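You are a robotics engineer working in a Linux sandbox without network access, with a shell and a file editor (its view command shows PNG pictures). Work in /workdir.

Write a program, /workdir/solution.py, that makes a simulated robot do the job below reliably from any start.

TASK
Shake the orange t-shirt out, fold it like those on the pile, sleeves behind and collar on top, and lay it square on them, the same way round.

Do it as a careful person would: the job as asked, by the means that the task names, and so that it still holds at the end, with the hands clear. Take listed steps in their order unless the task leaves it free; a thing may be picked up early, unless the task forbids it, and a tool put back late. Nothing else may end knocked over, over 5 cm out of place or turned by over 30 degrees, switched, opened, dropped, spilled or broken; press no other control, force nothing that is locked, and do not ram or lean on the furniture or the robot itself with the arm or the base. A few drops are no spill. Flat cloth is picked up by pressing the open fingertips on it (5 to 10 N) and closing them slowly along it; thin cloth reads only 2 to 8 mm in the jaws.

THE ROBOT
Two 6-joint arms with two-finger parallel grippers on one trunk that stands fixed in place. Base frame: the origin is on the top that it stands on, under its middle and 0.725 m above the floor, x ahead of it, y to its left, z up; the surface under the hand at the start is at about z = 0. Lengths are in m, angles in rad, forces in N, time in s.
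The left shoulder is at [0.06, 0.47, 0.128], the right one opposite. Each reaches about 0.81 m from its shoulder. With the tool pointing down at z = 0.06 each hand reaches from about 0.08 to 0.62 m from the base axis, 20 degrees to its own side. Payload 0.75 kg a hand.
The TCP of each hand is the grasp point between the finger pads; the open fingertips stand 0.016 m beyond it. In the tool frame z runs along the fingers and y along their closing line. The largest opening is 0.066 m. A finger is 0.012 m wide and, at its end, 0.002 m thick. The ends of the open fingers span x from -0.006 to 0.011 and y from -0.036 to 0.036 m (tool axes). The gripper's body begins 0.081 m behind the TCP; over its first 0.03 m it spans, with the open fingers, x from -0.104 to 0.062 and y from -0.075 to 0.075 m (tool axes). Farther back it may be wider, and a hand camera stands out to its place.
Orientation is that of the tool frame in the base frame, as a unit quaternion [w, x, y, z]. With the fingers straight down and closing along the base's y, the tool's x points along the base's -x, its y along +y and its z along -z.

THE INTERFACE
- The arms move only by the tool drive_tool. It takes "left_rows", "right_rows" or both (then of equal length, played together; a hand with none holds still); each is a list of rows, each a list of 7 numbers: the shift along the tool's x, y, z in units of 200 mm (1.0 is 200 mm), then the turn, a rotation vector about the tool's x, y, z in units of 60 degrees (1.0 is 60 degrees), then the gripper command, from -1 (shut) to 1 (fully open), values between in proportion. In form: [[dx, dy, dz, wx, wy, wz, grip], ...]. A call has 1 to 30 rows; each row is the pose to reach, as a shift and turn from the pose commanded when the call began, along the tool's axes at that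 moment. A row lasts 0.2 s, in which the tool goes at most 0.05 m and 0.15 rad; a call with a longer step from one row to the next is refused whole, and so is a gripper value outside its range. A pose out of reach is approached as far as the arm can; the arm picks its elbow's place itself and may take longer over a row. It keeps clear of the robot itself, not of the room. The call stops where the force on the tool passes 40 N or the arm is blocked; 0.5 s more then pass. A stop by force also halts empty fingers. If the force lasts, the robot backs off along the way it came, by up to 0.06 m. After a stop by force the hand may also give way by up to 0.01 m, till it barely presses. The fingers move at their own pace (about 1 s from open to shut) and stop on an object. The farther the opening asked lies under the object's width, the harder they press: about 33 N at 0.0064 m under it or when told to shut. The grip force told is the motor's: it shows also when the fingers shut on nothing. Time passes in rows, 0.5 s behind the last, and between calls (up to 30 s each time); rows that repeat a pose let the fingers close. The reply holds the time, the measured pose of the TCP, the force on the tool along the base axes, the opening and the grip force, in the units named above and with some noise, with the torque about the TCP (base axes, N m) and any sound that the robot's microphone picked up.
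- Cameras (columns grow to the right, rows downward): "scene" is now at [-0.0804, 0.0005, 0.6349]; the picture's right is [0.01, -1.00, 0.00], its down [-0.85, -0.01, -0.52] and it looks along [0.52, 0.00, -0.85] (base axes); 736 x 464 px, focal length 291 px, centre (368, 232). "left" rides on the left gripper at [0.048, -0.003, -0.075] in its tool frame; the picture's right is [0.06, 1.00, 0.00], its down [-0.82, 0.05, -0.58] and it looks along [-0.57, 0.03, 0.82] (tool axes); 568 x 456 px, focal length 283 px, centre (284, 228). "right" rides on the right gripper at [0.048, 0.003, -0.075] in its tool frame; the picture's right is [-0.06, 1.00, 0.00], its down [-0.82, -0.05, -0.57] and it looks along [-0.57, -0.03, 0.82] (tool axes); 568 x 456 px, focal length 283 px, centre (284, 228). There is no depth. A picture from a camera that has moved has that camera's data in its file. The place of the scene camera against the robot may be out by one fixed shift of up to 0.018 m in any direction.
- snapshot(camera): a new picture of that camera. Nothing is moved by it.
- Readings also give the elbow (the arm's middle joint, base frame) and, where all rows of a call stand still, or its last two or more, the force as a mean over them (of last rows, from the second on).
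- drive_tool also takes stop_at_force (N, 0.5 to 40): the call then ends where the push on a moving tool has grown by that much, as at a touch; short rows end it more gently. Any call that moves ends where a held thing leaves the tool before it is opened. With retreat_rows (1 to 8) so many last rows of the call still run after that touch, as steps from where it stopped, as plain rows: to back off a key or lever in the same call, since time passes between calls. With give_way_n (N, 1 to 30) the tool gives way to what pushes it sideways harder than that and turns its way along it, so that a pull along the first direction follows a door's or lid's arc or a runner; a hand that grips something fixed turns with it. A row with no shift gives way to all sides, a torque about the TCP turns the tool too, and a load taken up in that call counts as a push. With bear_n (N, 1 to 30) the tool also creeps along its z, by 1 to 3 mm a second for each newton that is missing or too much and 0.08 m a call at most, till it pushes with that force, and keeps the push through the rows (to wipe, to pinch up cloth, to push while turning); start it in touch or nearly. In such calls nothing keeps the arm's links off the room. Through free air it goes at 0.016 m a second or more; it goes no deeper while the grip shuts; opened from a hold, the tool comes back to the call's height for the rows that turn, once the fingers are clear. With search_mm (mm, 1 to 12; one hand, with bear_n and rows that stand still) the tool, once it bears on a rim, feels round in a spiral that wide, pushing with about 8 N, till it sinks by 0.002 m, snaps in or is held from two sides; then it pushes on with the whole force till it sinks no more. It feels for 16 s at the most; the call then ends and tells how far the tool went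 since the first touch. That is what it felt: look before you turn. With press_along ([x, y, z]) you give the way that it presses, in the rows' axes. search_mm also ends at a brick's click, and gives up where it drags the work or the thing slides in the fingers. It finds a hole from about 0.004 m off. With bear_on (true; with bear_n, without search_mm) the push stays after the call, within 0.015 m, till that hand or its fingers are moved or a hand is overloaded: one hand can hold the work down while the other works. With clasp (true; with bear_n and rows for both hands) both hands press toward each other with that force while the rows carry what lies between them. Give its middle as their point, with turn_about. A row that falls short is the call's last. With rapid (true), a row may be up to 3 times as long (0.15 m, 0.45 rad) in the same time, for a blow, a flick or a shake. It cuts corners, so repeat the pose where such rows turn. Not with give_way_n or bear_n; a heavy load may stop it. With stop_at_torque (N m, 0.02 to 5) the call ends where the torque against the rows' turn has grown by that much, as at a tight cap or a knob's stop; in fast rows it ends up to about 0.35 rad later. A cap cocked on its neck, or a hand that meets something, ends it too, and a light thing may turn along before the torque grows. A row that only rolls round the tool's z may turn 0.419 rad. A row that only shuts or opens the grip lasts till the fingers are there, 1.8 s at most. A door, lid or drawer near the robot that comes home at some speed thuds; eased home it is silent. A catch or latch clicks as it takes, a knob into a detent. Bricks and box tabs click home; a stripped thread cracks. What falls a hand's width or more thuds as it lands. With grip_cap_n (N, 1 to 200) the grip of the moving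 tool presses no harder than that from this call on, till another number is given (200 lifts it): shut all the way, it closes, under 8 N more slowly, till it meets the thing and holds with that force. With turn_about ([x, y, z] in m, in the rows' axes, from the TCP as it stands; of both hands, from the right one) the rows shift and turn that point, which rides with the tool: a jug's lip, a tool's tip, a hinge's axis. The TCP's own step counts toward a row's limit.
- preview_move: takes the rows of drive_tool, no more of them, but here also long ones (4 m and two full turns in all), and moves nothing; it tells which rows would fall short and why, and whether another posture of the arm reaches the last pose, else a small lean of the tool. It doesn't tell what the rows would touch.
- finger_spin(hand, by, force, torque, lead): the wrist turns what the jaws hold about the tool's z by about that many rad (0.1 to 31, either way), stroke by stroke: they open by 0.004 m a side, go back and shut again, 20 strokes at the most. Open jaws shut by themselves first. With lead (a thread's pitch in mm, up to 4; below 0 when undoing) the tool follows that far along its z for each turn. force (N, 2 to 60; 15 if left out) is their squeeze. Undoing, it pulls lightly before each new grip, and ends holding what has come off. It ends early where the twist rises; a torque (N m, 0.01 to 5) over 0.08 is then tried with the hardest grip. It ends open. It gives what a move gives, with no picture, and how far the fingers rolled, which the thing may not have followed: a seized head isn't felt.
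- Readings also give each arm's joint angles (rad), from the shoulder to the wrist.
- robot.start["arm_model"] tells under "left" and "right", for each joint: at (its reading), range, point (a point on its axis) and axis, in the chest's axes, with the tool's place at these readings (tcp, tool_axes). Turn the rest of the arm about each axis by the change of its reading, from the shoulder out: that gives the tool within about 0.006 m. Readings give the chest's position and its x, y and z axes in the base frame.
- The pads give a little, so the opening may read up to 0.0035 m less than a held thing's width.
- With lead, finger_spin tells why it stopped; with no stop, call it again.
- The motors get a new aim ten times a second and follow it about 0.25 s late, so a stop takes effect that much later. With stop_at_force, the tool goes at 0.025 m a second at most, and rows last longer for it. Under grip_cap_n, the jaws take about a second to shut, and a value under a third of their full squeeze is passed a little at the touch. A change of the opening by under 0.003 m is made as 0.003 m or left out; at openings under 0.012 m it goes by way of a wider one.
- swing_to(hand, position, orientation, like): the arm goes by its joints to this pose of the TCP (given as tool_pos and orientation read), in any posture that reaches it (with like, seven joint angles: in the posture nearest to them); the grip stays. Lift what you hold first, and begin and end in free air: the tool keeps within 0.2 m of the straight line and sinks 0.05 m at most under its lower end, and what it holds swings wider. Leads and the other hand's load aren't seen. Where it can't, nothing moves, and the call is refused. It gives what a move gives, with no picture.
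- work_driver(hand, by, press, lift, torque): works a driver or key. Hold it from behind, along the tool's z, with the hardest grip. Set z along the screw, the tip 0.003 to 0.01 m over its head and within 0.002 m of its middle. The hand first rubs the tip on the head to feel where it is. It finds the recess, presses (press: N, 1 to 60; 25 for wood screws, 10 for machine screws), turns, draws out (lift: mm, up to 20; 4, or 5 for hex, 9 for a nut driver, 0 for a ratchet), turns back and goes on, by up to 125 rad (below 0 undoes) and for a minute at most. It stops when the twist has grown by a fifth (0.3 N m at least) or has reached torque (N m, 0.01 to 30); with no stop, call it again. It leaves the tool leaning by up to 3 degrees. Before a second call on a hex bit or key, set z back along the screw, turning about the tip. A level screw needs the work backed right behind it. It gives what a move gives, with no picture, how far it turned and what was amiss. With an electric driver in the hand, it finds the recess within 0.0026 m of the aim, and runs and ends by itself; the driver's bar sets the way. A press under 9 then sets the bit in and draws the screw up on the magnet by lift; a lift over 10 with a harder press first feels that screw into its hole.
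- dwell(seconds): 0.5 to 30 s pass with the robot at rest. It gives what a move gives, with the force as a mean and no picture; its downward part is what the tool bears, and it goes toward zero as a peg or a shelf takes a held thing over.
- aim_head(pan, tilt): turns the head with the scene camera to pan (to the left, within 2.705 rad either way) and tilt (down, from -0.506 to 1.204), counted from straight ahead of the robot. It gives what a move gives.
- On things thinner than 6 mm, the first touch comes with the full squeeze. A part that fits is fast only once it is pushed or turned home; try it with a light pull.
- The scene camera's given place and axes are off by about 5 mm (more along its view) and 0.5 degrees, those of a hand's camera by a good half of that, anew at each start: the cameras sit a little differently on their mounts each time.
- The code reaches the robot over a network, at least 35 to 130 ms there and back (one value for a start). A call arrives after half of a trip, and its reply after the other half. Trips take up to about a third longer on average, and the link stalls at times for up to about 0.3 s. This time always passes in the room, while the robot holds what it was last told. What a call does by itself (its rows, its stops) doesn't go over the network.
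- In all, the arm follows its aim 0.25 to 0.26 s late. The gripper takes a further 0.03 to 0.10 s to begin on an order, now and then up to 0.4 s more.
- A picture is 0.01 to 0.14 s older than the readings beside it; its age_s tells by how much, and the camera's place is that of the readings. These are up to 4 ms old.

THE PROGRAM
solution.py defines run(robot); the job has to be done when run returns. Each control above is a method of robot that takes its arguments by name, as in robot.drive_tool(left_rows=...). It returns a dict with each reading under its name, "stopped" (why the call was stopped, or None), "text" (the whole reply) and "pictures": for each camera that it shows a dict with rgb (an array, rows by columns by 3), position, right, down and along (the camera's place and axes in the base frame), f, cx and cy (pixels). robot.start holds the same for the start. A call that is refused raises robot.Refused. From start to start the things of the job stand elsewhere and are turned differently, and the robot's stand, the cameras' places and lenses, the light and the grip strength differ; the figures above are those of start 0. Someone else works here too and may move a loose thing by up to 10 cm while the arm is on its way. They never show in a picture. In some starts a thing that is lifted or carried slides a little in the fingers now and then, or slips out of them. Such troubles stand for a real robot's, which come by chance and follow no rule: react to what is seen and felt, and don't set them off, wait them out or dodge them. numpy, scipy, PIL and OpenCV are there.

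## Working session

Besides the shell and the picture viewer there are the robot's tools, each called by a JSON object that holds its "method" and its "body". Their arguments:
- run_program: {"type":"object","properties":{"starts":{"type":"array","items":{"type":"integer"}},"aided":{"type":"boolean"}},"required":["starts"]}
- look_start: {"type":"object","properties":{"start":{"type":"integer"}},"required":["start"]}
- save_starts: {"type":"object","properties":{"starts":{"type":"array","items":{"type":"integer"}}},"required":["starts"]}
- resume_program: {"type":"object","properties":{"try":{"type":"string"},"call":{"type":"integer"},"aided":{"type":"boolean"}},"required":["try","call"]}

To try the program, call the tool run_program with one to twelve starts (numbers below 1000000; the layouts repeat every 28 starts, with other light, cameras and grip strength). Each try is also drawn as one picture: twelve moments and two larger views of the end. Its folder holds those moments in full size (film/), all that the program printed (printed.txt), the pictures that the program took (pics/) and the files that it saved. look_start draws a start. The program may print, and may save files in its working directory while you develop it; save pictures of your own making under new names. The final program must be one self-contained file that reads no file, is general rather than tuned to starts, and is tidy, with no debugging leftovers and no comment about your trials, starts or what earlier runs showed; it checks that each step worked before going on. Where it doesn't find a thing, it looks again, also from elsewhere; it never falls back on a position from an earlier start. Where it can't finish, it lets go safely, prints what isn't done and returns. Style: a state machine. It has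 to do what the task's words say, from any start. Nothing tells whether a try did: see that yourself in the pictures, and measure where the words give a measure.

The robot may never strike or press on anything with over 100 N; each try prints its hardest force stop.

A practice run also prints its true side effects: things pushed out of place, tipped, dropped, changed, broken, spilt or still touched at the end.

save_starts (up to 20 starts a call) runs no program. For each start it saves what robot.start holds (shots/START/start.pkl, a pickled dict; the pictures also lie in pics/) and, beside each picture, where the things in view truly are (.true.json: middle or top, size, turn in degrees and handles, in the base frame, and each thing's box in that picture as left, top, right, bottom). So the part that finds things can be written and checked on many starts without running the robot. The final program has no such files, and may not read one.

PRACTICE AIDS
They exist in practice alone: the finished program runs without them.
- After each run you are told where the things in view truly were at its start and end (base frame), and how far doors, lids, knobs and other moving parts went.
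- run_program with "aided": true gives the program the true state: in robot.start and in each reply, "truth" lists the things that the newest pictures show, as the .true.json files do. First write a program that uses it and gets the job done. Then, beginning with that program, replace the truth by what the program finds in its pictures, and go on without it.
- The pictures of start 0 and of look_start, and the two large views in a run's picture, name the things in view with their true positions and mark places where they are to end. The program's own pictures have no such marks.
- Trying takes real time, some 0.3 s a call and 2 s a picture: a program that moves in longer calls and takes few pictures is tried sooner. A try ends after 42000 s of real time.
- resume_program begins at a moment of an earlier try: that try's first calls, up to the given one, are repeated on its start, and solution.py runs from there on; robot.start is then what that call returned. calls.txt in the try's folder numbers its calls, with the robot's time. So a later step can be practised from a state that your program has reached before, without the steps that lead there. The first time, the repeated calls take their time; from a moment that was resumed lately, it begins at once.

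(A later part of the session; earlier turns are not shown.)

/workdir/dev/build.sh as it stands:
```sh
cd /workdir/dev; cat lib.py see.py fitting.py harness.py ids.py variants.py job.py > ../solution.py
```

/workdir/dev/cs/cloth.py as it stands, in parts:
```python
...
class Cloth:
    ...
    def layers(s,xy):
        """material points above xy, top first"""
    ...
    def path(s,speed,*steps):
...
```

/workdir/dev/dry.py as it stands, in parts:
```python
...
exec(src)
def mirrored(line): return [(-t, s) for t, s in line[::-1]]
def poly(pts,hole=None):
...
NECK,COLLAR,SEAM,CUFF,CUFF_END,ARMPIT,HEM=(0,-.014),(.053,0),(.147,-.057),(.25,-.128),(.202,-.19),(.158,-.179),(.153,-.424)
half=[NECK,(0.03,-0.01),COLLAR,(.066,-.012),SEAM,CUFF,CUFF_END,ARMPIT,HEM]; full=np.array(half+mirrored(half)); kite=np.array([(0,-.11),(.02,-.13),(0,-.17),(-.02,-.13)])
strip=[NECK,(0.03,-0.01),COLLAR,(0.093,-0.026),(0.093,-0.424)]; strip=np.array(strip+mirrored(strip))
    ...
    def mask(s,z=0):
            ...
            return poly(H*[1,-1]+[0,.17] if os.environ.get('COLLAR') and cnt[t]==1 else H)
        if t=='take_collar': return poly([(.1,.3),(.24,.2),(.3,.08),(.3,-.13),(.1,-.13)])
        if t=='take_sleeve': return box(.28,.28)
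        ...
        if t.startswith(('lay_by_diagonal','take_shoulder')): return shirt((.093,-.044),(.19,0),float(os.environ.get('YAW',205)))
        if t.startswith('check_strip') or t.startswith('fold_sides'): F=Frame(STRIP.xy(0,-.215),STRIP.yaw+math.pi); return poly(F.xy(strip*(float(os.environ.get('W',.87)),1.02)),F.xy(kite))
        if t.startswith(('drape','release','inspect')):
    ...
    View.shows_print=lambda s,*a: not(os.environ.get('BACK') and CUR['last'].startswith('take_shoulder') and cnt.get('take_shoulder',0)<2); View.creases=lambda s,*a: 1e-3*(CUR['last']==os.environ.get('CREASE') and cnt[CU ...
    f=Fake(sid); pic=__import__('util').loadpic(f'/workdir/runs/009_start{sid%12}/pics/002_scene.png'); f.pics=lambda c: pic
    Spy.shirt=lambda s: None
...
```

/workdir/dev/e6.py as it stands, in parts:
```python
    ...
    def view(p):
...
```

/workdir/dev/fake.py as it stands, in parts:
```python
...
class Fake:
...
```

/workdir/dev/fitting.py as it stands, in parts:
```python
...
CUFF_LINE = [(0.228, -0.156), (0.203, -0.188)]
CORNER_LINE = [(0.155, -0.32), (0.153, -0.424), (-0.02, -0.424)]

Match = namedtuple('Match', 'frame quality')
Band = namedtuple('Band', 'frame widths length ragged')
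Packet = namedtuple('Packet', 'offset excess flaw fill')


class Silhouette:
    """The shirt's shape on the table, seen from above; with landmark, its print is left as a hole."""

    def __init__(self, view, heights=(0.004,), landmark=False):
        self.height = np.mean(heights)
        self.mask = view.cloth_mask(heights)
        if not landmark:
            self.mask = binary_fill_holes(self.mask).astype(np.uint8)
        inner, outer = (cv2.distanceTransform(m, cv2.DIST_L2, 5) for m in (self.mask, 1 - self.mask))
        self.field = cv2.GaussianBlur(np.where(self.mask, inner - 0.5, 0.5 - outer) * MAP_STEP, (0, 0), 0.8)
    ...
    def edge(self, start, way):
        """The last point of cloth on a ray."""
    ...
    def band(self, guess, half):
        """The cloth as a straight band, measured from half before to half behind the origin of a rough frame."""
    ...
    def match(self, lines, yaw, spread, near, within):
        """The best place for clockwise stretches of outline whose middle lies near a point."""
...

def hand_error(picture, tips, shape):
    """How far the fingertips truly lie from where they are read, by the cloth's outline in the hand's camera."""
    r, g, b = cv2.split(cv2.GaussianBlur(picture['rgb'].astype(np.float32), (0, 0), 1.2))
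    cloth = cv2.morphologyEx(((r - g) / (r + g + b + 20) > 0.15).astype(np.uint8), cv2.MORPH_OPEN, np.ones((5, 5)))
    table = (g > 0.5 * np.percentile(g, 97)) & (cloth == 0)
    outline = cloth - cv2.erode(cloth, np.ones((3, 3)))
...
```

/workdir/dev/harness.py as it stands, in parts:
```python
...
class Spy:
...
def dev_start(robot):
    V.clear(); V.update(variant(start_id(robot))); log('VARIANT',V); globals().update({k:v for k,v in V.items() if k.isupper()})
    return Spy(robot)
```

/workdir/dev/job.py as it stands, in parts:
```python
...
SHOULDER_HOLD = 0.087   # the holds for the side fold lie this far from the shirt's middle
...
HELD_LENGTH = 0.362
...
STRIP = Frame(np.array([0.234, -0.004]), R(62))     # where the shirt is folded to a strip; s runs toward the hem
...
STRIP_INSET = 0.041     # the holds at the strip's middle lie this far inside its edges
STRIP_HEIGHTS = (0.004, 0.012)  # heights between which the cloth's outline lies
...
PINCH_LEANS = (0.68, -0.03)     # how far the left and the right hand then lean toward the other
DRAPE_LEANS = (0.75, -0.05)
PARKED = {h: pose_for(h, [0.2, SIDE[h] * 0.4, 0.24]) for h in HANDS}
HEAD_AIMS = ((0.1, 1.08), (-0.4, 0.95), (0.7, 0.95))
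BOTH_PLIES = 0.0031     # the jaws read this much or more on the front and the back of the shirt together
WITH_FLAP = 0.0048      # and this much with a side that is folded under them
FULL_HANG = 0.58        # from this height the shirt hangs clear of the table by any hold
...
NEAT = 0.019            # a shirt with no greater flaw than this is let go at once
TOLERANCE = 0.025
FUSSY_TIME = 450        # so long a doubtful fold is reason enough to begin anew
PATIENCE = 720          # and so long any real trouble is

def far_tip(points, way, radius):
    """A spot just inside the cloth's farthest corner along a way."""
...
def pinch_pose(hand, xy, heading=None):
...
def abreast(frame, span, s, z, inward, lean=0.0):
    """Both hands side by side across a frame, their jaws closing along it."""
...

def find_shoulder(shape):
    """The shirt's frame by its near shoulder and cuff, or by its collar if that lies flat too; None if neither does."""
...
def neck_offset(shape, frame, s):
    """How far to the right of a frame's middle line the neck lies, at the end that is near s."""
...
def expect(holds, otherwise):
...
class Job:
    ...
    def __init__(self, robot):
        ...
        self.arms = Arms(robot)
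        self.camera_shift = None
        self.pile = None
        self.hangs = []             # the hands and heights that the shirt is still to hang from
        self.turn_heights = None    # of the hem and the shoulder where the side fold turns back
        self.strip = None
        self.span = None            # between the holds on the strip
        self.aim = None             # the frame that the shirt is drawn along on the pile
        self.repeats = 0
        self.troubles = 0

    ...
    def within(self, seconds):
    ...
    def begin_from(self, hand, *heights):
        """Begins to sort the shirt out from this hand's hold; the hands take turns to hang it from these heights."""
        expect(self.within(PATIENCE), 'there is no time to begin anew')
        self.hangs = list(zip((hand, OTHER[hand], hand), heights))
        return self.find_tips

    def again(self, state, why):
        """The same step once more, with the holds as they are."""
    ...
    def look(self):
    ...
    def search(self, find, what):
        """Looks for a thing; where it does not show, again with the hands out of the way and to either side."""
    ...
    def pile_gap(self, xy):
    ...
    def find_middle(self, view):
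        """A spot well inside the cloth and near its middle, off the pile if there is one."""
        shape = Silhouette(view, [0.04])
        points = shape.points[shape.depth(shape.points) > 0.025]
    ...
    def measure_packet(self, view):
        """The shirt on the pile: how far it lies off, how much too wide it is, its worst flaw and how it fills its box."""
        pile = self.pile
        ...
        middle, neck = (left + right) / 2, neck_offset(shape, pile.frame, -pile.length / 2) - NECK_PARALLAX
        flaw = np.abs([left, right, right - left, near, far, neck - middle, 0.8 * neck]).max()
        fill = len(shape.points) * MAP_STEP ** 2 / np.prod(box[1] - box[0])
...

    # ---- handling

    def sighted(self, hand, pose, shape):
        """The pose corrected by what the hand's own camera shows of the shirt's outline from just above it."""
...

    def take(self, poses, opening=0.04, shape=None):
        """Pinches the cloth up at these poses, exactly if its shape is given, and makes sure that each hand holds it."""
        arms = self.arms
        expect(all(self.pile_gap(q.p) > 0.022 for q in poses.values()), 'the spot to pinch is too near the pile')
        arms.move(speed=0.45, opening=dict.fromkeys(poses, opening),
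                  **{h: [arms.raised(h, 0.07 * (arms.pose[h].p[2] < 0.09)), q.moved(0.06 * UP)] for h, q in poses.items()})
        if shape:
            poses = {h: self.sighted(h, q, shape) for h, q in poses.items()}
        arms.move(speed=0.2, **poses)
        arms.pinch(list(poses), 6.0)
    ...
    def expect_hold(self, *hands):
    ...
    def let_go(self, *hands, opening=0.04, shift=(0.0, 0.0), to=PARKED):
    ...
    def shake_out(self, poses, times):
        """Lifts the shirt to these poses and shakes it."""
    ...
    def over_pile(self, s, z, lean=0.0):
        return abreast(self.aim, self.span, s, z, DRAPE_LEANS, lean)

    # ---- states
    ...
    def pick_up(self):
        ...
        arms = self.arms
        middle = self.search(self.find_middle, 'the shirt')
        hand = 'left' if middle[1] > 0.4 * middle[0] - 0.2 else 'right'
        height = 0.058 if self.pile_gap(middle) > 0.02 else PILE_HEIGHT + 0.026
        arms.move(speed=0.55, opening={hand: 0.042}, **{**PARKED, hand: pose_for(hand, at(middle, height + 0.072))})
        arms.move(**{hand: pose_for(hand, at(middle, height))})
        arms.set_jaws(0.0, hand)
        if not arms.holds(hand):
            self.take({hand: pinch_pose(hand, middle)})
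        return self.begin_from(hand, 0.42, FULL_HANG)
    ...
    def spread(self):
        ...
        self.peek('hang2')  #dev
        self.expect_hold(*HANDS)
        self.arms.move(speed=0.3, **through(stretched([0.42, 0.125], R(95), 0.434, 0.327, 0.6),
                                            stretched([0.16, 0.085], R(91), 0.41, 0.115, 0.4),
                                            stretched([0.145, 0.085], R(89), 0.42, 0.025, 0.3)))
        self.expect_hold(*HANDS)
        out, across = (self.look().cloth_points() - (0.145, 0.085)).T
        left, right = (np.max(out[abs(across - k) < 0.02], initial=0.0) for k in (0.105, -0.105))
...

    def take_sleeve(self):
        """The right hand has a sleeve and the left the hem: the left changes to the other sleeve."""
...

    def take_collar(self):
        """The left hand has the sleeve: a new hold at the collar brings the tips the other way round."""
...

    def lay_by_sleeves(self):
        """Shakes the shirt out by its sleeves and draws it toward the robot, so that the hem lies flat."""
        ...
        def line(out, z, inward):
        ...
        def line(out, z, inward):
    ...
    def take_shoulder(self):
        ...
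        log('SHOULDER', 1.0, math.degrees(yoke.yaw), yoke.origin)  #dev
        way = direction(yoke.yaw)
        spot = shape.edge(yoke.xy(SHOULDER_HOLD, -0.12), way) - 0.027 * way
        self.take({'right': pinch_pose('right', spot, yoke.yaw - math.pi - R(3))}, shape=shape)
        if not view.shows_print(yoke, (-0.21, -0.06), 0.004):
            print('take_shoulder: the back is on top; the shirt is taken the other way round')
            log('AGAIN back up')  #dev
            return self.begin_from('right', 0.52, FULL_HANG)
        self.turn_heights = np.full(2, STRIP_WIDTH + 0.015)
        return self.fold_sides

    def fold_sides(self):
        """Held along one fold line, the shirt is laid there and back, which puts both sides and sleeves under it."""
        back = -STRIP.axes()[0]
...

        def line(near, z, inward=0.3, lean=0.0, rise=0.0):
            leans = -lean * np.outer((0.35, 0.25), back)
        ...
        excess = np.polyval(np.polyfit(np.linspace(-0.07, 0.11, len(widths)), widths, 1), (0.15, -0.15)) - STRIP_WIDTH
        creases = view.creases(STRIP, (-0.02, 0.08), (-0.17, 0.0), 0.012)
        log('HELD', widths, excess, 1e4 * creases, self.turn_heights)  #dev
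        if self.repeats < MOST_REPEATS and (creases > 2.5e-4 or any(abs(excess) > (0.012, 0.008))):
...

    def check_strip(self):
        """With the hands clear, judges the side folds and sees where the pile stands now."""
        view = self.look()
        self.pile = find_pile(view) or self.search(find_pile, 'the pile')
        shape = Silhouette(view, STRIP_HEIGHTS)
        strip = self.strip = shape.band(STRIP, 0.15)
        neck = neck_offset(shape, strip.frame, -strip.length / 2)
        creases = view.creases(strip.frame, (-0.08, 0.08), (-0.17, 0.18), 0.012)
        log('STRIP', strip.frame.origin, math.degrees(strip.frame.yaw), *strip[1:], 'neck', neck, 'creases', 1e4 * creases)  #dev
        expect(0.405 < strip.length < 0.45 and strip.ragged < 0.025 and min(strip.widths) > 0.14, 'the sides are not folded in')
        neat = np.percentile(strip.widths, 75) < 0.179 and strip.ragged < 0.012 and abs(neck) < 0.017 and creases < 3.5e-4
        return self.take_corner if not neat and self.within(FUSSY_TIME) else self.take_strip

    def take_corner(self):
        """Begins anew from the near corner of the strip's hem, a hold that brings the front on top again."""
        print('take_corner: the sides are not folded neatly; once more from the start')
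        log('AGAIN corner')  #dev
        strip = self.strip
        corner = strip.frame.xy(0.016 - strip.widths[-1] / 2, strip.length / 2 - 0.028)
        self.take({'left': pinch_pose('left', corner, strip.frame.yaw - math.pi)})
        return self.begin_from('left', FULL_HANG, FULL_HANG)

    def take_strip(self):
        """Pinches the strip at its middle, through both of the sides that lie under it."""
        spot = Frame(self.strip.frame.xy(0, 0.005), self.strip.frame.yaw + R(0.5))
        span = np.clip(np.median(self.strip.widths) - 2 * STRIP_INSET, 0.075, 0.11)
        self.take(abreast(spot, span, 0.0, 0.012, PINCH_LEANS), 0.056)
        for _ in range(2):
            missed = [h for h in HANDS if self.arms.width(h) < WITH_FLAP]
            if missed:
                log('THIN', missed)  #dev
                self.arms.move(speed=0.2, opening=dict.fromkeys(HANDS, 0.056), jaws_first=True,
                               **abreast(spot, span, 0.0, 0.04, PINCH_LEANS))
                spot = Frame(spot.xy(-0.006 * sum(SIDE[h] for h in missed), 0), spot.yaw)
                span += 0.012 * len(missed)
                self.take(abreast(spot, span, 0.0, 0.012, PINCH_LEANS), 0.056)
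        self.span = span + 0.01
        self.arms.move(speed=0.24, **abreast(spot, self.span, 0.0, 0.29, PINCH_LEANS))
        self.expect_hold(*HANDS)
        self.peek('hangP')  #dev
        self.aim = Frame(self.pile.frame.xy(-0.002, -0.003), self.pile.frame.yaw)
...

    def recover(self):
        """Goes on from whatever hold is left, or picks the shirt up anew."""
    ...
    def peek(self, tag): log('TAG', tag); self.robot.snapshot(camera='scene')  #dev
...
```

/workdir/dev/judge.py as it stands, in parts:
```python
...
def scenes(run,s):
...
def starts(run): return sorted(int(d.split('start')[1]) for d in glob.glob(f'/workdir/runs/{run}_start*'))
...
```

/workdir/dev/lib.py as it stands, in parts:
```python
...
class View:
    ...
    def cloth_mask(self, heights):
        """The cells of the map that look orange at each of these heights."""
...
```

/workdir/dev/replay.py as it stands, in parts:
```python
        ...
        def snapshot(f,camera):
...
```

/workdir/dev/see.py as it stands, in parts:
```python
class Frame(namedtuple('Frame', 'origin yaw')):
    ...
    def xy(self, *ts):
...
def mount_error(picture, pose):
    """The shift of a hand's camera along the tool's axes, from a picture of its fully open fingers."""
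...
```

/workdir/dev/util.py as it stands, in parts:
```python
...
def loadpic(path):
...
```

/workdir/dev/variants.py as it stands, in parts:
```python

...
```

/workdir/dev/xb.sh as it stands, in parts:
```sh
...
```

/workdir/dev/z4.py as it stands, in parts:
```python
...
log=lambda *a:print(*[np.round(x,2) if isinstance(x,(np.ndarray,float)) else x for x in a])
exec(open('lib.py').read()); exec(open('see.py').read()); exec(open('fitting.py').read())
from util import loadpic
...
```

```bash
cd /workdir/dev; python3 - <<'E'
import re
s=open('fitting.py').read()
a=s.index('class Silhouette:'); b=s.index('        inner, outer = (cv2.distanceTransform')
s=s[:a]+'''class Silhouette:
    """A garment's shape from above: its cells on the map, and the height of its outline."""

    def __init__(self, mask, height):
        self.mask, self.height = mask.astype(np.uint8), height
'''+s[b:]
s=s.replace('''def hand_error(picture, tips, shape):
    """How far the fingertips truly lie from where they are read, by the cloth's outline in the hand's camera."""
    r, g, b = cv2.split(cv2.GaussianBlur(picture['rgb'].astype(np.float32), (0, 0), 1.2))
    cloth = cv2.morphologyEx(((r - g) / (r + g + b + 20) > 0.15).astype(np.uint8), cv2.MORPH_OPEN, np.ones((5, 5)))
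''','''def shirt_shape(view, heights=(0.004,)):
    return Silhouette(binary_fill_holes(view.cloth_mask(heights)), np.mean(heights))


def hand_error(picture, tips, shape, colour):
    """How far the fingertips truly lie from where they are read, by a garment's outline in the hand's camera."""
    r, g, b = cv2.split(cv2.GaussianBlur(picture['rgb'].astype(np.float32), (0, 0), 1.2))
    cloth = cv2.morphologyEx((colour * (r - g) / (r + g + b + 20) > 0.15).astype(np.uint8), cv2.MORPH_OPEN, np.ones((5, 5)))
''')
s=s.replace('''CORNER_LINE = [(0.155, -0.32), (0.153, -0.424), (-0.02, -0.424)]
''','''CORNER_LINE = [(0.155, -0.32), (0.153, -0.424), (-0.02, -0.424)]
HEM_LINE = [(0.154, -0.35), (0.153, -0.424), (-0.153, -0.424), (-0.154, -0.35)]
ORANGE, TEAL = 1.0, -1.0    # the sign of red less green
''')
open('fitting.py','w').write(s)
s=open('job.py').read()
s=s.replace('Silhouette(','shirt_shape(')
open('job.py','w').write(s)
E
cat > z6.py <<'E'
import pickle,os
os.environ['SOL']='/workdir/dev/solution_023.py'
from judge import *
N={'log':lambda *a:None}; exec(open('lib.py').read()+open('see.py').read()+open('fitting.py').read(),N)
R=math.radians
for s in starts('023'):
    fs,load=scenes('023',s)
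    for t,f in pickle.load(open(f'/workdir/runs/023_start{s}/tags.pkl','rb')):
        if t=='spread':
            m=N['shirt_shape'](N['View'](load(f))).match([N['HEM_LINE']],R(185),R(20),near=(.36,.11),within=.1)
            print(s,os.path.basename(f)[:3],'%.2f %.0f'%(m.quality,math.degrees(m.frame.yaw)),m.frame.xy(0,-.424).round(2),end=' | ')
    print()
E
python3 z6.py; python3 y2.py 023 packet | cut -c1-20,90-
```

```text
112 031 0.57 187 [0.28 0.18] | 
113 031 0.60 186 [0.28 0.17] | 113 120 0.71 163 [0.3  0.08] | 113 174 0.72 186 [0.44 0.12] | 113 254 0.65 166 [0.37 0.07] | 
114 031 0.63 180 [0.33 0.15] | 
115 031 0.64 172 [0.37 0.11] | 115 118 0.64 154 [0.3  0.01] | 115 182 0.67 164 [0.39 0.08] | 
116 031 0.60 180 [0.34 0.14] | 
117 031 0.60 192 [0.27 0.19] | 
118 032 0.51 190 [0.28 0.17] | 118 118 0.83 161 [0.3  0.05] | 118 159 0.51 165 [0.3  0.05] | 118 216 0.31 189 [0.28 0.08] | 118 241 0.33 154 [0.3  0.01] | 118 290 0.64 170 [0.42 0.1 ] | 118 339 0.21 205 [0.27 0.16] | 118 364 0.69 163 [0.35 0.05] | 
119 031 0.40 194 [0.29 0.18] | 119 136 0.53 168 [0.41 0.09] | 
120 031 0.60 180 [0.28 0.14] | 120 118 0.36 176 [0.27 0.11] | 120 177 0.64 185 [0.31 0.15] | 120 276 0.51 182 [0.28 0.15] | 
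121 031 1.00 190 [0.37 0.16] | 121 078 0.43 199 [0.28 0.16] | 121 106 0.65 154 [0.29 0.02] | 
122 031 0.60 187 [0.28 0.15] | 122 128 0.52 181 [0.28 0.16] | 122 170 0.60 167 [0.39 0.08] | 122 257 0.68 168 [0.36 0.1 ] | 
123 031 0.91 189 [0.41 0.17] | 123 076 0.67 181 [0.36 0.16] | 123 172 0.53 177 [0.4  0.11] | 
112 094 drape [(-104l 0.91 cr 27.1 4.0
112 096 inspe [(-94, 0.92 cr 1.4 1.8
113 087 drape [(-122arfill 0.89 cr 20.0 4.8
113 225 drape [(-125arfill 0.89 cr 19.2 5.5
113 313 drape [(-95,ll 0.92 cr 25.3 6.7
113 315 inspe [(-93,ll 0.92 cr 0.6 0.2
114 087 drape [(-97,ill 0.92 cr 27.9 3.6
114 090 inspe [(-92,fill 0.92 cr 1.1 0.8
115 231 drape [(-94, 0.90 cr 27.2 6.8
115 238 drape [(-102ill 0.90 cr 23.7 7.0
115 245 drape [(-101l 0.89 cr 21.2 6.2
115 247 inspe [(-96,l 0.88 cr 2.5 2.3
116 087 drape [(-84,ll 0.88 cr 23.0 4.4
116 089 inspe [(-84,l 0.89 cr 1.3 3.2
117 094 drape [(-100ill 0.82 cr 20.5 13.3
117 096 inspe [(-98,ill 0.80 cr 3.7 8.4
118 088 drape [(-87,ill 0.86 cr 17.6 9.4
118 090 inspe [(-86,fill 0.86 cr 0.8 8.6
119 088 drape [(-92,fill 0.89 cr 24.3 7.0
119 096 drape [(-116earfill 0.90 cr 24.8 10.8
119 104 drape [(-113nearfill 0.91 cr 22.2 8.9
119 187 drape [(-74,ll 0.89 cr 19.8 10.9
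119 194 drape [(-99,ill 0.92 cr 20.5 6.8
119 196 inspe [(-98,ill 0.91 cr 1.0 3.4
120 233 drape [(-81,fill 0.89 cr 26.8 4.5
120 240 drape [(-85,fill 0.91 cr 25.6 7.2
120 247 drape [(-91,arfill 0.90 cr 25.0 5.4
120 329 drape [(-78, 0.93 cr 26.9 6.7
120 331 inspe [(-78,l 0.92 cr 3.8 4.0
121 166 drape [(-75,fill 0.92 cr 21.3 7.2
121 168 inspe [(-75,arfill 0.91 cr 1.2 6.2
122 087 drape [(-122ill 0.86 cr 18.5 9.8
122 095 drape [(-113rfill 0.87 cr 20.4 6.7
122 228 drape [(-126fill 0.85 cr 20.1 9.4
122 317 drape [(-118ill 0.88 cr 13.1 6.0
122 324 drape [(-112l 0.90 cr 12.9 6.9
122 326 inspe [(-112ill 0.87 cr 0.5 1.9
123 128 drape [(-93, 0.85 cr 17.5 12.3
123 135 drape [(-99,fill 0.86 cr 18.0 12.6
123 142 drape [(-107rfill 0.88 cr 17.4 13.2
123 228 drape [(-116ill 0.91 cr 19.5 7.6
123 235 drape [(-117ill 0.91 cr 21.6 7.2
123 237 inspe [(-116ill 0.90 cr 0.2 1.2
```

```bash
cd /workdir/dev; python3 - <<'E'
s=open('job.py').read()
def rep(a,b,n=1):
    global s
    assert s.count(a)==n,(a,s.count(a)); s=s.replace(a,b)
def between(a,b,new):
    global s
    i=s.index(a); j=s.index(b,i); s=s[:i]+new+s[j:]

rep('''FUSSY_TIME = 450        # so long a doubtful fold is reason enough to begin anew
PATIENCE = 720          # and so long any real trouble is''','''FUSSY_TIME = 600        # so long a doubtful fold is reason enough to begin anew
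PATIENCE = 900          # and so long any real trouble is''')
rep('''def find_shoulder(shape):''','''def corrected(poses, errors):
    return {h: q.moved(-at(errors[h], 0.0)) for h, q in poses.items()}


def find_shoulder(shape):''')
rep('''        self.camera_shift = None
        self.pile = None
''','''        self.mounts = {h: mount_error(robot.start['pictures'][h], self.arms.measured(h)) for h in HANDS} if not V.get('resumed') else V['resumed']  #dev
        self.camera_shift = None
        self.pile = None
''')
rep('''        self.strip = None
''','''        self.strip = None
        self.strip_neat = False
        self.strip_view = None
        self.pile_errors = None     # how far each hand truly stands from its reading when it is over the pile
''')
rep('''        self.hangs = list(zip((hand, OTHER[hand], hand), heights))
''','''        self.hangs = list(zip((hand, OTHER[hand], hand), heights))
''')
between('    def sighted(self','    def take(self','''    def sight(self, poses, shape, colour):
        """Brings hands to these poses; gives each one's error by what its own camera shows of an outline."""
        self.arms.move(speed=0.2, **through(poses, poses))
        errors = {}
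        for hand in poses:
            picture, pose = self.robot.snapshot(camera=hand)['pictures'][hand], self.arms.measured(hand)
            picture = dict(picture, position=picture['position'] + pose.rotation().apply(self.mounts[hand]))
            errors[hand] = hand_error(picture, pose.tips(), shape, colour)
        return errors

    def approach(self, poses, opening):
        """Takes the empty hands up from the table and on to these poses."""
        arms = self.arms
        arms.move(speed=0.45, opening=dict.fromkeys(poses, opening),
                  **{h: [arms.raised(h, 0.07 * (arms.pose[h].p[2] < 0.09)), q] for h, q in poses.items()})

    def grab(self, hand, xy):
        """Takes hold of cloth that lies heaped or in many layers."""
        arms = self.arms
        height = 0.058 if self.pile_gap(xy) > 0.02 else PILE_HEIGHT + 0.026
        arms.move(speed=0.55, opening={hand: 0.042}, **{**PARKED, hand: pose_for(hand, at(xy, height + 0.072))})
        arms.move(**{hand: pose_for(hand, at(xy, height))})
        arms.set_jaws(0.0, hand)

''')
between('''        arms.move(speed=0.45, opening=dict.fromkeys(poses, opening),
                  **{h: [arms.raised(h, 0.07 * (arms.pose[h].p[2] < 0.09)), q.moved(0.06''','        arms.move(speed=0.2, **poses)','''        self.approach({h: q.moved(0.06 * UP) for h, q in poses.items()}, opening)
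        if shape:
            above = {h: q.moved(at(-0.01 * direction(q.heading), 0.035)) for h, q in poses.items()}
            poses = corrected(poses, self.sight(above, shape, ORANGE))
''')
rep('''        return abreast(self.aim, self.span, s, z, DRAPE_LEANS, lean)
''','''        return corrected(abreast(self.aim, self.span, s, z, DRAPE_LEANS, lean), self.pile_errors)
''')
between('''        arms = self.arms
        middle = self.search(self.find_middle''','            self.take({hand: pinch_pose(hand, middle)})','''        middle = self.search(self.find_middle, 'the shirt')
        hand = 'left' if middle[1] > 0.4 * middle[0] - 0.2 else 'right'
        self.grab(hand, middle)
        if not self.arms.holds(hand):
''')
between("        out, across = (self.look().cloth_points()","    def take_sleeve(self)",'''        shape = shirt_shape(self.look())
        out, across = (shape.points - (0.145, 0.085)).T
        left, right = (np.max(out[abs(across - k) < 0.02], initial=0.0) for k in (0.105, -0.105))
        hem = shape.match([HEM_LINE], R(185), R(20), near=(0.36, 0.11), within=0.1)
        log('SPREAD', left, right, hem.quality)  #dev
        if min(left, right) > 0.235 or hem.quality > 0.85:
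            return self.lay_by_sleeves
        return self.take_sleeve if left > right else self.change_hands

''')
between("    def take_collar(self)","    def lay_by_sleeves(self)",'''    def change_hands(self):
        """The left hand has the sleeve: it lays it down for the right one."""
        self.arms.move(speed=0.3, **through(stretched([0.2, 0.06], R(90), 0.42, 0.28, 0.4),
                                            stretched([0.22, -0.09], R(90), 0.42, 0.2, 0.2),
                                            stretched([0.22, -0.09], R(90), 0.42, 0.025, 0.1)))
        self.let_go(*HANDS, opening=0.035)
        self.take({'right': pinch_pose('right', far_tip(self.look().cloth_points(), [0, 1], 0.03))})
        return self.begin_from('right', FULL_HANG)

''')
between("        way = direction(yoke.yaw)\n","        self.turn_heights = np.full(2","""        if not view.shows_print(yoke, (-0.21, -0.06), 0.004):
            print('take_shoulder: the back is on top; the shirt is taken by its other sleeve')
            log('AGAIN back up')  #dev
            self.take({'right': pinch_pose('right', yoke.xy(0.205, -0.152))})
            return self.begin_from('right', FULL_HANG)
        way = direction(yoke.yaw)
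        spot = shape.edge(yoke.xy(SHOULDER_HOLD, -0.12), way) - 0.027 * way
        self.take({'right': pinch_pose('right', spot, yoke.yaw - math.pi - R(3))}, shape=shape)
""")
between("        def line(near, z, inward=0.3, lean=0.0, rise=0.0):","        self.expect_hold(*HANDS)\n        view = self.look()\n        widths",'''        def line(near, z, inward=(0.3, -0.2), lean=0.0, rise=0.0):
            leans = -lean * np.outer((0.35, 0.25), back)
            return stretched(STRIP.origin + near * back, STRIP.yaw, HELD_LENGTH, z, inward, leans, rise=rise)

        self.shake_out(stretched(STRIP.origin + 0.045, STRIP.yaw, HELD_LENGTH, 0.44, 0.45), 3)
        self.arms.move(speed=0.3, **line(0.075, 0.365, (0.4, 0.0)))
        self.arms.move(speed=0.2, **through(line(0.075, 0.335, (0.4, 0.0)), line(0.02, 0.3),
                                            line(-0.06, turn + 0.05, rise=0.6 * rise), line(-0.135, turn, rise=rise)))
        self.arms.move(speed=0.2, **through(line(-0.07, turn - 0.03, lean=0.4), line(-0.02, 0.087, (0.1, 0.05), 0.9),
                                            line(0.027, 0.04, (0.1, 0.3), 1.0), line(0.082, 0.019, (0.1, 0.3), 1.0)))
''')
rep('''        creases = view.creases(STRIP, (-0.02, 0.08), (-0.17, 0.0), 0.012)
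''','''        creases = max(view.creases(STRIP, *part, 0.012) for part in (((-0.02, 0.08), (-0.17, 0.0)), ((0.0, 0.1), (-0.2, -0.12))))
''')
between("    def check_strip(self)","    def recover(self)",'''    def check_strip(self):
        """With the hands clear, judges the side folds."""
        view = self.strip_view = self.look()
        shape = shirt_shape(view, STRIP_HEIGHTS)
        strip = self.strip = shape.band(STRIP, 0.15)
        neck = neck_offset(shape, strip.frame, -strip.length / 2)
        creases = view.creases(strip.frame, (-0.08, 0.08), (-0.17, 0.18), 0.012)
        log('STRIP', strip.frame.origin, math.degrees(strip.frame.yaw), *strip[1:], 'neck', neck, 'creases', 1e4 * creases)  #dev
        expect(0.405 < strip.length < 0.45 and strip.ragged < 0.025 and min(strip.widths) > 0.14, 'the sides are not folded in')
        self.strip_neat = np.percentile(strip.widths, 75) < 0.182 and strip.ragged < 0.012 and abs(neck) < 0.017 and creases < 3.5e-4
        self.span = np.clip(np.median(strip.widths) - 2 * STRIP_INSET, 0.08, 0.11)
        return self.gauge

    def gauge(self):
        """Sees where the pile stands now, and sights its far edge from where the hands are to lay the shirt's fold."""
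        def pile_and_shape(view):
            pile = find_pile(view)
            return pile and (pile, Silhouette(view.pile_mask(), PILE_HEIGHT))

        self.pile, shape = pile_and_shape(self.strip_view) or self.search(pile_and_shape, 'the pile')
        self.aim = Frame(self.pile.frame.xy(-0.002, -0.003), self.pile.frame.yaw)
        self.approach(abreast(self.aim, 0.1, 0.03, 0.15, DRAPE_LEANS), 0.056)
        self.pile_errors = self.sight(abreast(self.aim, 0.1, 0.1, 0.085, DRAPE_LEANS, DRAPE_BOW), shape, TEAL)
        log('GAUGE', *(1e3 * self.aim.axes() @ e for e in self.pile_errors.values()))  #dev
        self.arms.move(speed=0.4, **abreast(self.aim, 0.1, 0.03, 0.15, DRAPE_LEANS))
        return self.take_strip

    def take_strip(self):
        """Pinches the strip square across its middle, through both of the sides that lie under it."""
        spot = Frame(self.strip.frame.xy(0, 0.003), self.strip.frame.yaw)
        self.approach(abreast(spot, 0.1, 0.0, 0.13, PINCH_LEANS), 0.056)
        printed = Silhouette(self.strip_view.cloth_mask([0.01]), 0.01)
        errors = self.sight(abreast(spot, 0.1, 0.0, 0.09, PINCH_LEANS), printed, ORANGE)
        log('ERRORS', *(1e3 * spot.axes() @ e for e in errors.values()))  #dev

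        def holds(z):
            return corrected(abreast(spot, self.span, 0.0, z, PINCH_LEANS), errors)

        self.take(holds(0.012), 0.056)
        for _ in range(2):
            missed = [h for h in HANDS if self.arms.width(h) < WITH_FLAP]
            if missed:
                log('THIN', missed)  #dev
                self.arms.move(speed=0.2, opening=dict.fromkeys(HANDS, 0.056), jaws_first=True, **holds(0.04))
                spot = Frame(spot.xy(-0.006 * sum(SIDE[h] for h in missed), 0), spot.yaw)
                self.span += 0.012 * len(missed)
                self.take(holds(0.012), 0.056)
        log('HOLDS', *(1e3 * spot.local(self.arms.measured(h).tips()[:2] + errors[h]) for h in HANDS))  #dev
        self.span += 0.01
        self.arms.move(speed=0.24, **holds(0.29))
        self.expect_hold(*HANDS)
        self.peek('hangP')  #dev
        expect(self.strip_neat or not self.within(FUSSY_TIME), 'the sides are not folded neatly')
        return self.drape

    def drape(self):
        """Draws the two hanging halves over the pile, from its near end to its far one, the collar's half on top."""
        arms, pile = self.arms, self.pile
        across = at(self.aim.axes()[0], 0.0)
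        arms.move(speed=0.2, **self.over_pile(-0.145, 0.29))
        for s, z, part in ((-0.135, 0.252, 0.0), (-0.065, 0.185, 0.25), (0.02, 0.112, 0.65), (0.088, 0.058, 1.0)):
            arms.follow(0.16, across, **self.over_pile(s, z, part * DRAPE_BOW))
            log('AT', *(np.append(self.aim.local(arms.measured(h).tips()[:2] + self.pile_errors[h]), arms.measured(h).tips()[2]) for h in HANDS), self.span)  #dev
            if z > 0.25 and not self.repeats: self.peek('ready')  #dev
        self.expect_hold(*HANDS)
        packet = self.measure_packet(self.look())
        if packet.misplaced > NEAT > packet.misshapen and not self.repeats:
            arms.move(speed=0.2, **through(self.over_pile(0.05, 0.115, 0.7 * DRAPE_BOW),
                                           self.over_pile(-0.02, 0.2, 0.3 * DRAPE_BOW), self.over_pile(-0.1, 0.275)))
            self.aim = Frame(self.aim.xy(np.clip(packet.offset * (-0.8, -0.5), -0.015, 0.015)), self.aim.yaw)
            return self.again(self.drape, 'the shirt does not lie square on the pile')
        if V.get('reject', 0) > 0: V['reject'] -= 1; raise Trouble('forced')  #dev
        flaw, fill = (NEAT + 0.001, 0.875) if self.within(FUSSY_TIME) else (TOLERANCE - 0.001, 0.84)
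        neat = max(packet.misplaced, packet.misshapen) < flaw and packet.fill > fill
        expect(neat or not self.within(PATIENCE), 'the shirt does not lie neatly on the pile')
        self.let_go(*HANDS, opening=0.03, shift=0.025 * direction(pile.frame.yaw))
        return self.inspect

    def inspect(self):
        """With the hands clear, compares the shirt with the pile under it."""
        view = self.look()
        packet = self.measure_packet(view)
        creases = view.creases(self.pile.frame, (-0.085, 0.085), (-0.06, 0.1), 0.062)
        if V.get('back', 0) > 0: V['back'] -= 1; creases = 1  #dev
        if max(packet.misplaced, packet.misshapen) < TOLERANCE - 0.002 * self.within(FUSSY_TIME) and packet.fill > 0.84 and creases < 5e-4:
            print('The shirt is shaken out, folded and laid on the pile.')
            return None
        expect(self.within(PATIENCE), 'the shirt does not lie smooth and square on the pile')
        print('inspect: the shirt does not lie smooth and square on the pile; it is taken off again')
        log('AGAIN take back')  #dev
        self.grab('left', self.pile.frame.xy(-0.05, 0.07))
        return self.recover

''')
rep('''DRAPE_LEANS = (0.75, -0.05)
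''','''DRAPE_LEANS = (0.75, -0.05)
DRAPE_BOW = -0.2                # the lean of both along the pile as they lay the fold down
''')
between("        flaw = np.abs([left, right, right - left","    # ---- handling",'''        misplaced, misshapen = np.abs([left, right, near, far, 0.8 * neck]).max(), max(abs(right - left), abs(neck - middle))
        fill = np.sum(pile.frame.local(shape.points)[:, 1] < 0) * MAP_STEP ** 2 / (-box[0, 1] * (box[1, 0] - box[0, 0]))
        log('PACKET', np.array([left, right, near, far]), 'neck', neck, 'flaws', misplaced, misshapen, 'fill', fill, np.sum(astray))  #dev
        return Packet(np.array([(2 * middle + neck) / 3, near]), misplaced, misshapen, fill)

''')
rep('''"""The shirt on the pile: how far it lies off, how much too wide it is, its worst flaw and how it fills its box."""''','''"""The shirt on the pile: its offset, its worst flaws of place and of shape, and how well its collar's end fills a box."""''')
s=s.replace('shirt_shape(view, [0.04])','shirt_shape(view, [0.04])')
open('job.py','w').write(s)
f=open('fitting.py').read().replace("'offset excess flaw fill'","'offset misplaced misshapen fill'"); open('fitting.py','w').write(f)
E
sh build.sh; cd ..; python3 - <<'E'
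import os; os.chdir('/tmp')
exec(open('/workdir/solution.py').read())
for span in(.07,.075,.08,.09,.1):
    F=Frame(np.array([.228,-.005]),R(63)); P=Frame(np.array([.48,-.131]),R(45)); P2=Frame(np.array([.48,-.06]),R(45))
    print(span,[round(clearance(abreast(F,span,0,z,PINCH_LEANS)),4) for z in(.012,.09,.29)],[[round(clearance(abreast(Q,span,s,z,DRAPE_LEANS,l)),4) for s,z,l in((-.135,.25,0),(.03,.15,0),(.1,.085,-.2))] for Q in(P,P2)])
E
```

```text
0.07 [np.float64(0.0166), np.float64(0.0166), np.float64(0.0244)] [[np.float64(0.0477), np.float64(0.0227), np.float64(0.0262)], [np.float64(0.0317), np.float64(0.0257), np.float64(0.0374)]]
0.075 [np.float64(0.0215), np.float64(0.0215), np.float64(0.0283)] [[np.float64(0.0519), np.float64(0.0262), np.float64(0.0294)], [np.float64(0.0348), np.float64(0.0293), np.float64(0.0404)]]
0.08 [np.float64(0.0265), np.float64(0.0265), np.float64(0.0322)] [[np.float64(0.056), np.float64(0.0301), np.float64(0.0327)], [np.float64(0.0385), np.float64(0.033), np.float64(0.0434)]]
0.09 [np.float64(0.0361), np.float64(0.0361), np.float64(0.0371)] [[np.float64(0.0634), np.float64(0.0376), np.float64(0.0398)], [np.float64(0.0458), np.float64(0.0408), np.float64(0.05)]]
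0.1 [np.float64(0.036), np.float64(0.036), np.float64(0.036)] [[np.float64(0.0704), np.float64(0.0458), np.float64(0.0472)], [np.float64(0.0533), np.float64(0.0488), np.float64(0.0569)]]
```

```bash
cd /workdir/dev; python3 - <<'E'
s=open('job.py').read()
s=s.replace(" for h in HANDS} if not V.get('resumed') else V['resumed']  #dev"," for h in HANDS}")
open('job.py','w').write(s)
s=open('harness.py').read()
s=s.replace("    return Spy(robot)","""    spy=Spy(robot)
    if not all(h in robot.start.get('pictures',{}) for h in HANDS):
        spy.start=dict(robot.start,pictures={h:h for h in HANDS}); globals()['mount_error']=lambda h,q: np.array(globals().get('MOUNTS',{}).get(h,(0,0,0)))
    return spy""")
open('harness.py','w').write(s)
s=open('dry.py').read()
s=s.replace("f'/workdir/runs/009_start{sid%12}/pics/002_scene.png'","f'/workdir/runs/023_start{112+sid%12}/pics/002_scene.png'")
s=s.replace("if t=='take_collar': return poly([(.1,.3),(.24,.2),(.3,.08),(.3,-.13),(.1,-.13)])","if t=='change_hands': return poly([(.2,.15),(.24,.13),(.3,-.08),(.24,-.3),(.15,-.13)])")
s=s.replace("def mirrored(line)","def mirr(line)").replace("+mirrored(","+mirr(")
s=s.replace("t.startswith('check_strip') or t.startswith('fold_sides')","t.startswith(('check_strip','fold_sides','gauge'))")
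open('dry.py','w').write(s)
E
sh build.sh; V=1 python3 dry.py 0 | head -80;  COLLAR=1 BACK=1 G="dict(reject=1,back=1)" python3 dry.py 1 2 | head -120
```

```text
===== 0
       survey 0
       pick_up 1
       find_tips 4
       find_tips 15
       spread 27
SPREAD 0.15500000000000005 0.11100000000000002 0.6933333333333334
       take_sleeve 33
       lay_by_sleeves 41
       take_hem 47
HEM 1.0 201.91171808818555 [0.30045731 0.30101627]
       lay_by_diagonal 54
YOKE 1.0 1.0 204.3747612245273 [-0.00240298 -0.0018465 ]
       take_shoulder 65
YOKE 1.0 1.0 204.3747612245273 [-0.00240298 -0.0018465 ]
SHOULDER 1.0 205.53304637163856 [ 0.18839859 -0.10240882]
       fold_sides 74
  call 61 {'right pitchmax': 0.04} {'left': [0.26, 0.2, 0.38], 'right': [0.08, -0.13, 0.38]}
HELD [0.161 0.163 0.163 0.162 0.163 0.163 0.164 0.163 0.162] [ 0.00134074 -0.00021481] 0.0 [0.177 0.177]
       check_strip 87
STRIP [ 2.35947938e-01 -9.97890905e-05] 61.999999999999986 [0.163 0.162 0.162 0.162 0.162 0.162 0.162 0.162 0.163] 0.42529848367195733 0.0012058726040221207 neck -0.0003892614104053883 creases 0.0
       gauge 87
       take_strip 91
  call 76 {'hands': 0.023} {'left': [0.19, 0.03, 0.09], 'right': [0.27, -0.01, 0.09]}
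  call 77 {'hands': 0.023} {'left': [0.19, 0.03, 0.03], 'right': [0.27, -0.01, 0.03]}
  call 78 {'hands': 0.025} {'left': [0.19, 0.03, 0.02], 'right': [0.27, -0.02, 0.02]}
       drape 100
PACKET [ 0.00391053 -0.00336999  0.00197073 -0.00150025] neck -0.003074399385469022 flaws 0.003910532746588161 0.007280517816941265 fill 0.9350869496283682 0
       inspect 110
PACKET [ 0.00391053 -0.00336999  0.00197073 -0.00150025] neck -0.003074399385469022 flaws 0.003910532746588161 0.007280517816941265 fill 0.9350869496283682 0
The shirt is shaken out, folded and laid on the pile.
       end 110
===== 1
  call 4 {'right wall': 0.009} {'left': [0.15, 0.13, 0.13], 'right': [0.2, -0.4, 0.24]}
take_shoulder: the back is on top; the shirt is taken by its other sleeve
  call 122 {'right pitchmax': 0.04} {'left': [0.26, 0.2, 0.38], 'right': [0.08, -0.13, 0.39]}
  call 137 {'hands': 0.023} {'left': [0.19, 0.03, 0.09], 'right': [0.27, -0.01, 0.09]}
  call 138 {'hands': 0.023} {'left': [0.19, 0.03, 0.03], 'right': [0.27, -0.01, 0.03]}
  call 139 {'hands': 0.025} {'left': [0.19, 0.03, 0.02], 'right': [0.27, -0.02, 0.02]}
drape: forced
TROUBLE forced
  call 213 {'right pitchmax': 0.04} {'left': [0.26, 0.2, 0.38], 'right': [0.08, -0.13, 0.38]}
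  call 228 {'hands': 0.023} {'left': [0.19, 0.03, 0.09], 'right': [0.27, -0.01, 0.09]}
  call 229 {'hands': 0.023} {'left': [0.19, 0.03, 0.03], 'right': [0.27, -0.01, 0.03]}
  call 230 {'hands': 0.025} {'left': [0.19, 0.03, 0.02], 'right': [0.27, -0.02, 0.02]}
inspect: the shirt does not lie smooth and square on the pile; it is taken off again
  call 308 {'right pitchmax': 0.04} {'left': [0.26, 0.2, 0.38], 'right': [0.08, -0.13, 0.38]}
  call 323 {'hands': 0.023} {'left': [0.19, 0.03, 0.09], 'right': [0.27, -0.01, 0.09]}
  call 324 {'hands': 0.023} {'left': [0.19, 0.03, 0.03], 'right': [0.27, -0.01, 0.03]}
  call 325 {'hands': 0.025} {'left': [0.19, 0.03, 0.02], 'right': [0.27, -0.02, 0.02]}
The shirt is shaken out, folded and laid on the pile.
       end 439
===== 2
take_shoulder: the back is on top; the shirt is taken by its other sleeve
  call 122 {'right pitchmax': 0.04} {'left': [0.26, 0.2, 0.38], 'right': [0.08, -0.13, 0.38]}
  call 137 {'hands': 0.023} {'left': [0.19, 0.03, 0.09], 'right': [0.27, -0.01, 0.09]}
  call 138 {'hands': 0.023} {'left': [0.19, 0.03, 0.03], 'right': [0.27, -0.01, 0.03]}
  call 139 {'hands': 0.025} {'left': [0.19, 0.03, 0.02], 'right': [0.27, -0.02, 0.02]}
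drape: forced
TROUBLE forced
  call 213 {'right pitchmax': 0.04} {'left': [0.26, 0.2, 0.38], 'right': [0.08, -0.13, 0.38]}
  call 228 {'hands': 0.023} {'left': [0.19, 0.03, 0.09], 'right': [0.27, -0.01, 0.09]}
  call 229 {'hands': 0.023} {'left': [0.19, 0.03, 0.03], 'right': [0.27, -0.01, 0.03]}
  call 230 {'hands': 0.025} {'left': [0.19, 0.03, 0.02], 'right': [0.27, -0.02, 0.02]}
inspect: the shirt does not lie smooth and square on the pile; it is taken off again
  call 308 {'right pitchmax': 0.04} {'left': [0.26, 0.2, 0.38], 'right': [0.08, -0.13, 0.38]}
  call 323 {'hands': 0.023} {'left': [0.19, 0.03, 0.09], 'right': [0.27, -0.01, 0.09]}
  call 324 {'hands': 0.023} {'left': [0.19, 0.03, 0.03], 'right': [0.27, -0.01, 0.03]}
  call 325 {'hands': 0.025} {'left': [0.19, 0.03, 0.02], 'right': [0.27, -0.02, 0.02]}
The shirt is shaken out, folded and laid on the pile.
       end 440
```

```bash
cd /workdir/dev; cat > x3.py <<'E'


def run(robot):
    robot = dev_start(robot)
    job = self = Job(robot); robot.arms = arms = job.arms
    log('MOUNT', *(1e3 * m for m in self.mounts.values()))
    self.survey()
    arms.move(speed=0.55, **PARKED)
    CUR.update(state='pile', k=0); view = self.look(); self.pile = find_pile(view) or self.pile; shape = Silhouette(view.pile_mask(), PILE_HEIGHT)
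    self.aim = Frame(self.pile.frame.xy(-0.002, -0.003), self.pile.frame.yaw)
    self.approach(abreast(self.aim, 0.1, 0.03, 0.15, DRAPE_LEANS), 0.056)
    for tag, s, z, bow, span in (('a', 0.1, 0.085, -.2, .1), ('b', 0.1, 0.12, -.2, .1), ('c', -0.1, 0.09, 0., .1), ('d', 0.02, 0.13, -.13, .1), ('e', 0.1, 0.075, -.2, .066)):
        CUR.update(state=tag, k=0)
        e = self.sight(abreast(self.aim, span, s, z, DRAPE_LEANS, bow), shape, TEAL)
        log('GAUGE', tag, *(1e3 * self.aim.axes() @ x for x in e.values()))
    arms.move(speed=0.4, **abreast(self.aim, 0.1, 0.03, 0.15, DRAPE_LEANS))
E
sh xb.sh x3.py "PLAN=0"; cd /tmp; python3 - <<'E'
import sys; sys.path.insert(0,'/workdir/dev')
from fake import *
from util import loadpic
exec(open('/workdir/solution.py').read())
hand_error=lambda *a: np.zeros(2); Spy.shirt=lambda s: None
for sid in(0,1):
    f=Fake(sid); pic=loadpic(f'/workdir/runs/023_start{112+sid}/pics/002_scene.png'); f.pics=lambda c: pic
    f.pile=find_pile(View(pic)).frame; f.wall=f.pile.origin@[.707,-.707]+.188; run(f); print(f.clock)
E
```

```text
12.4
12.4
```

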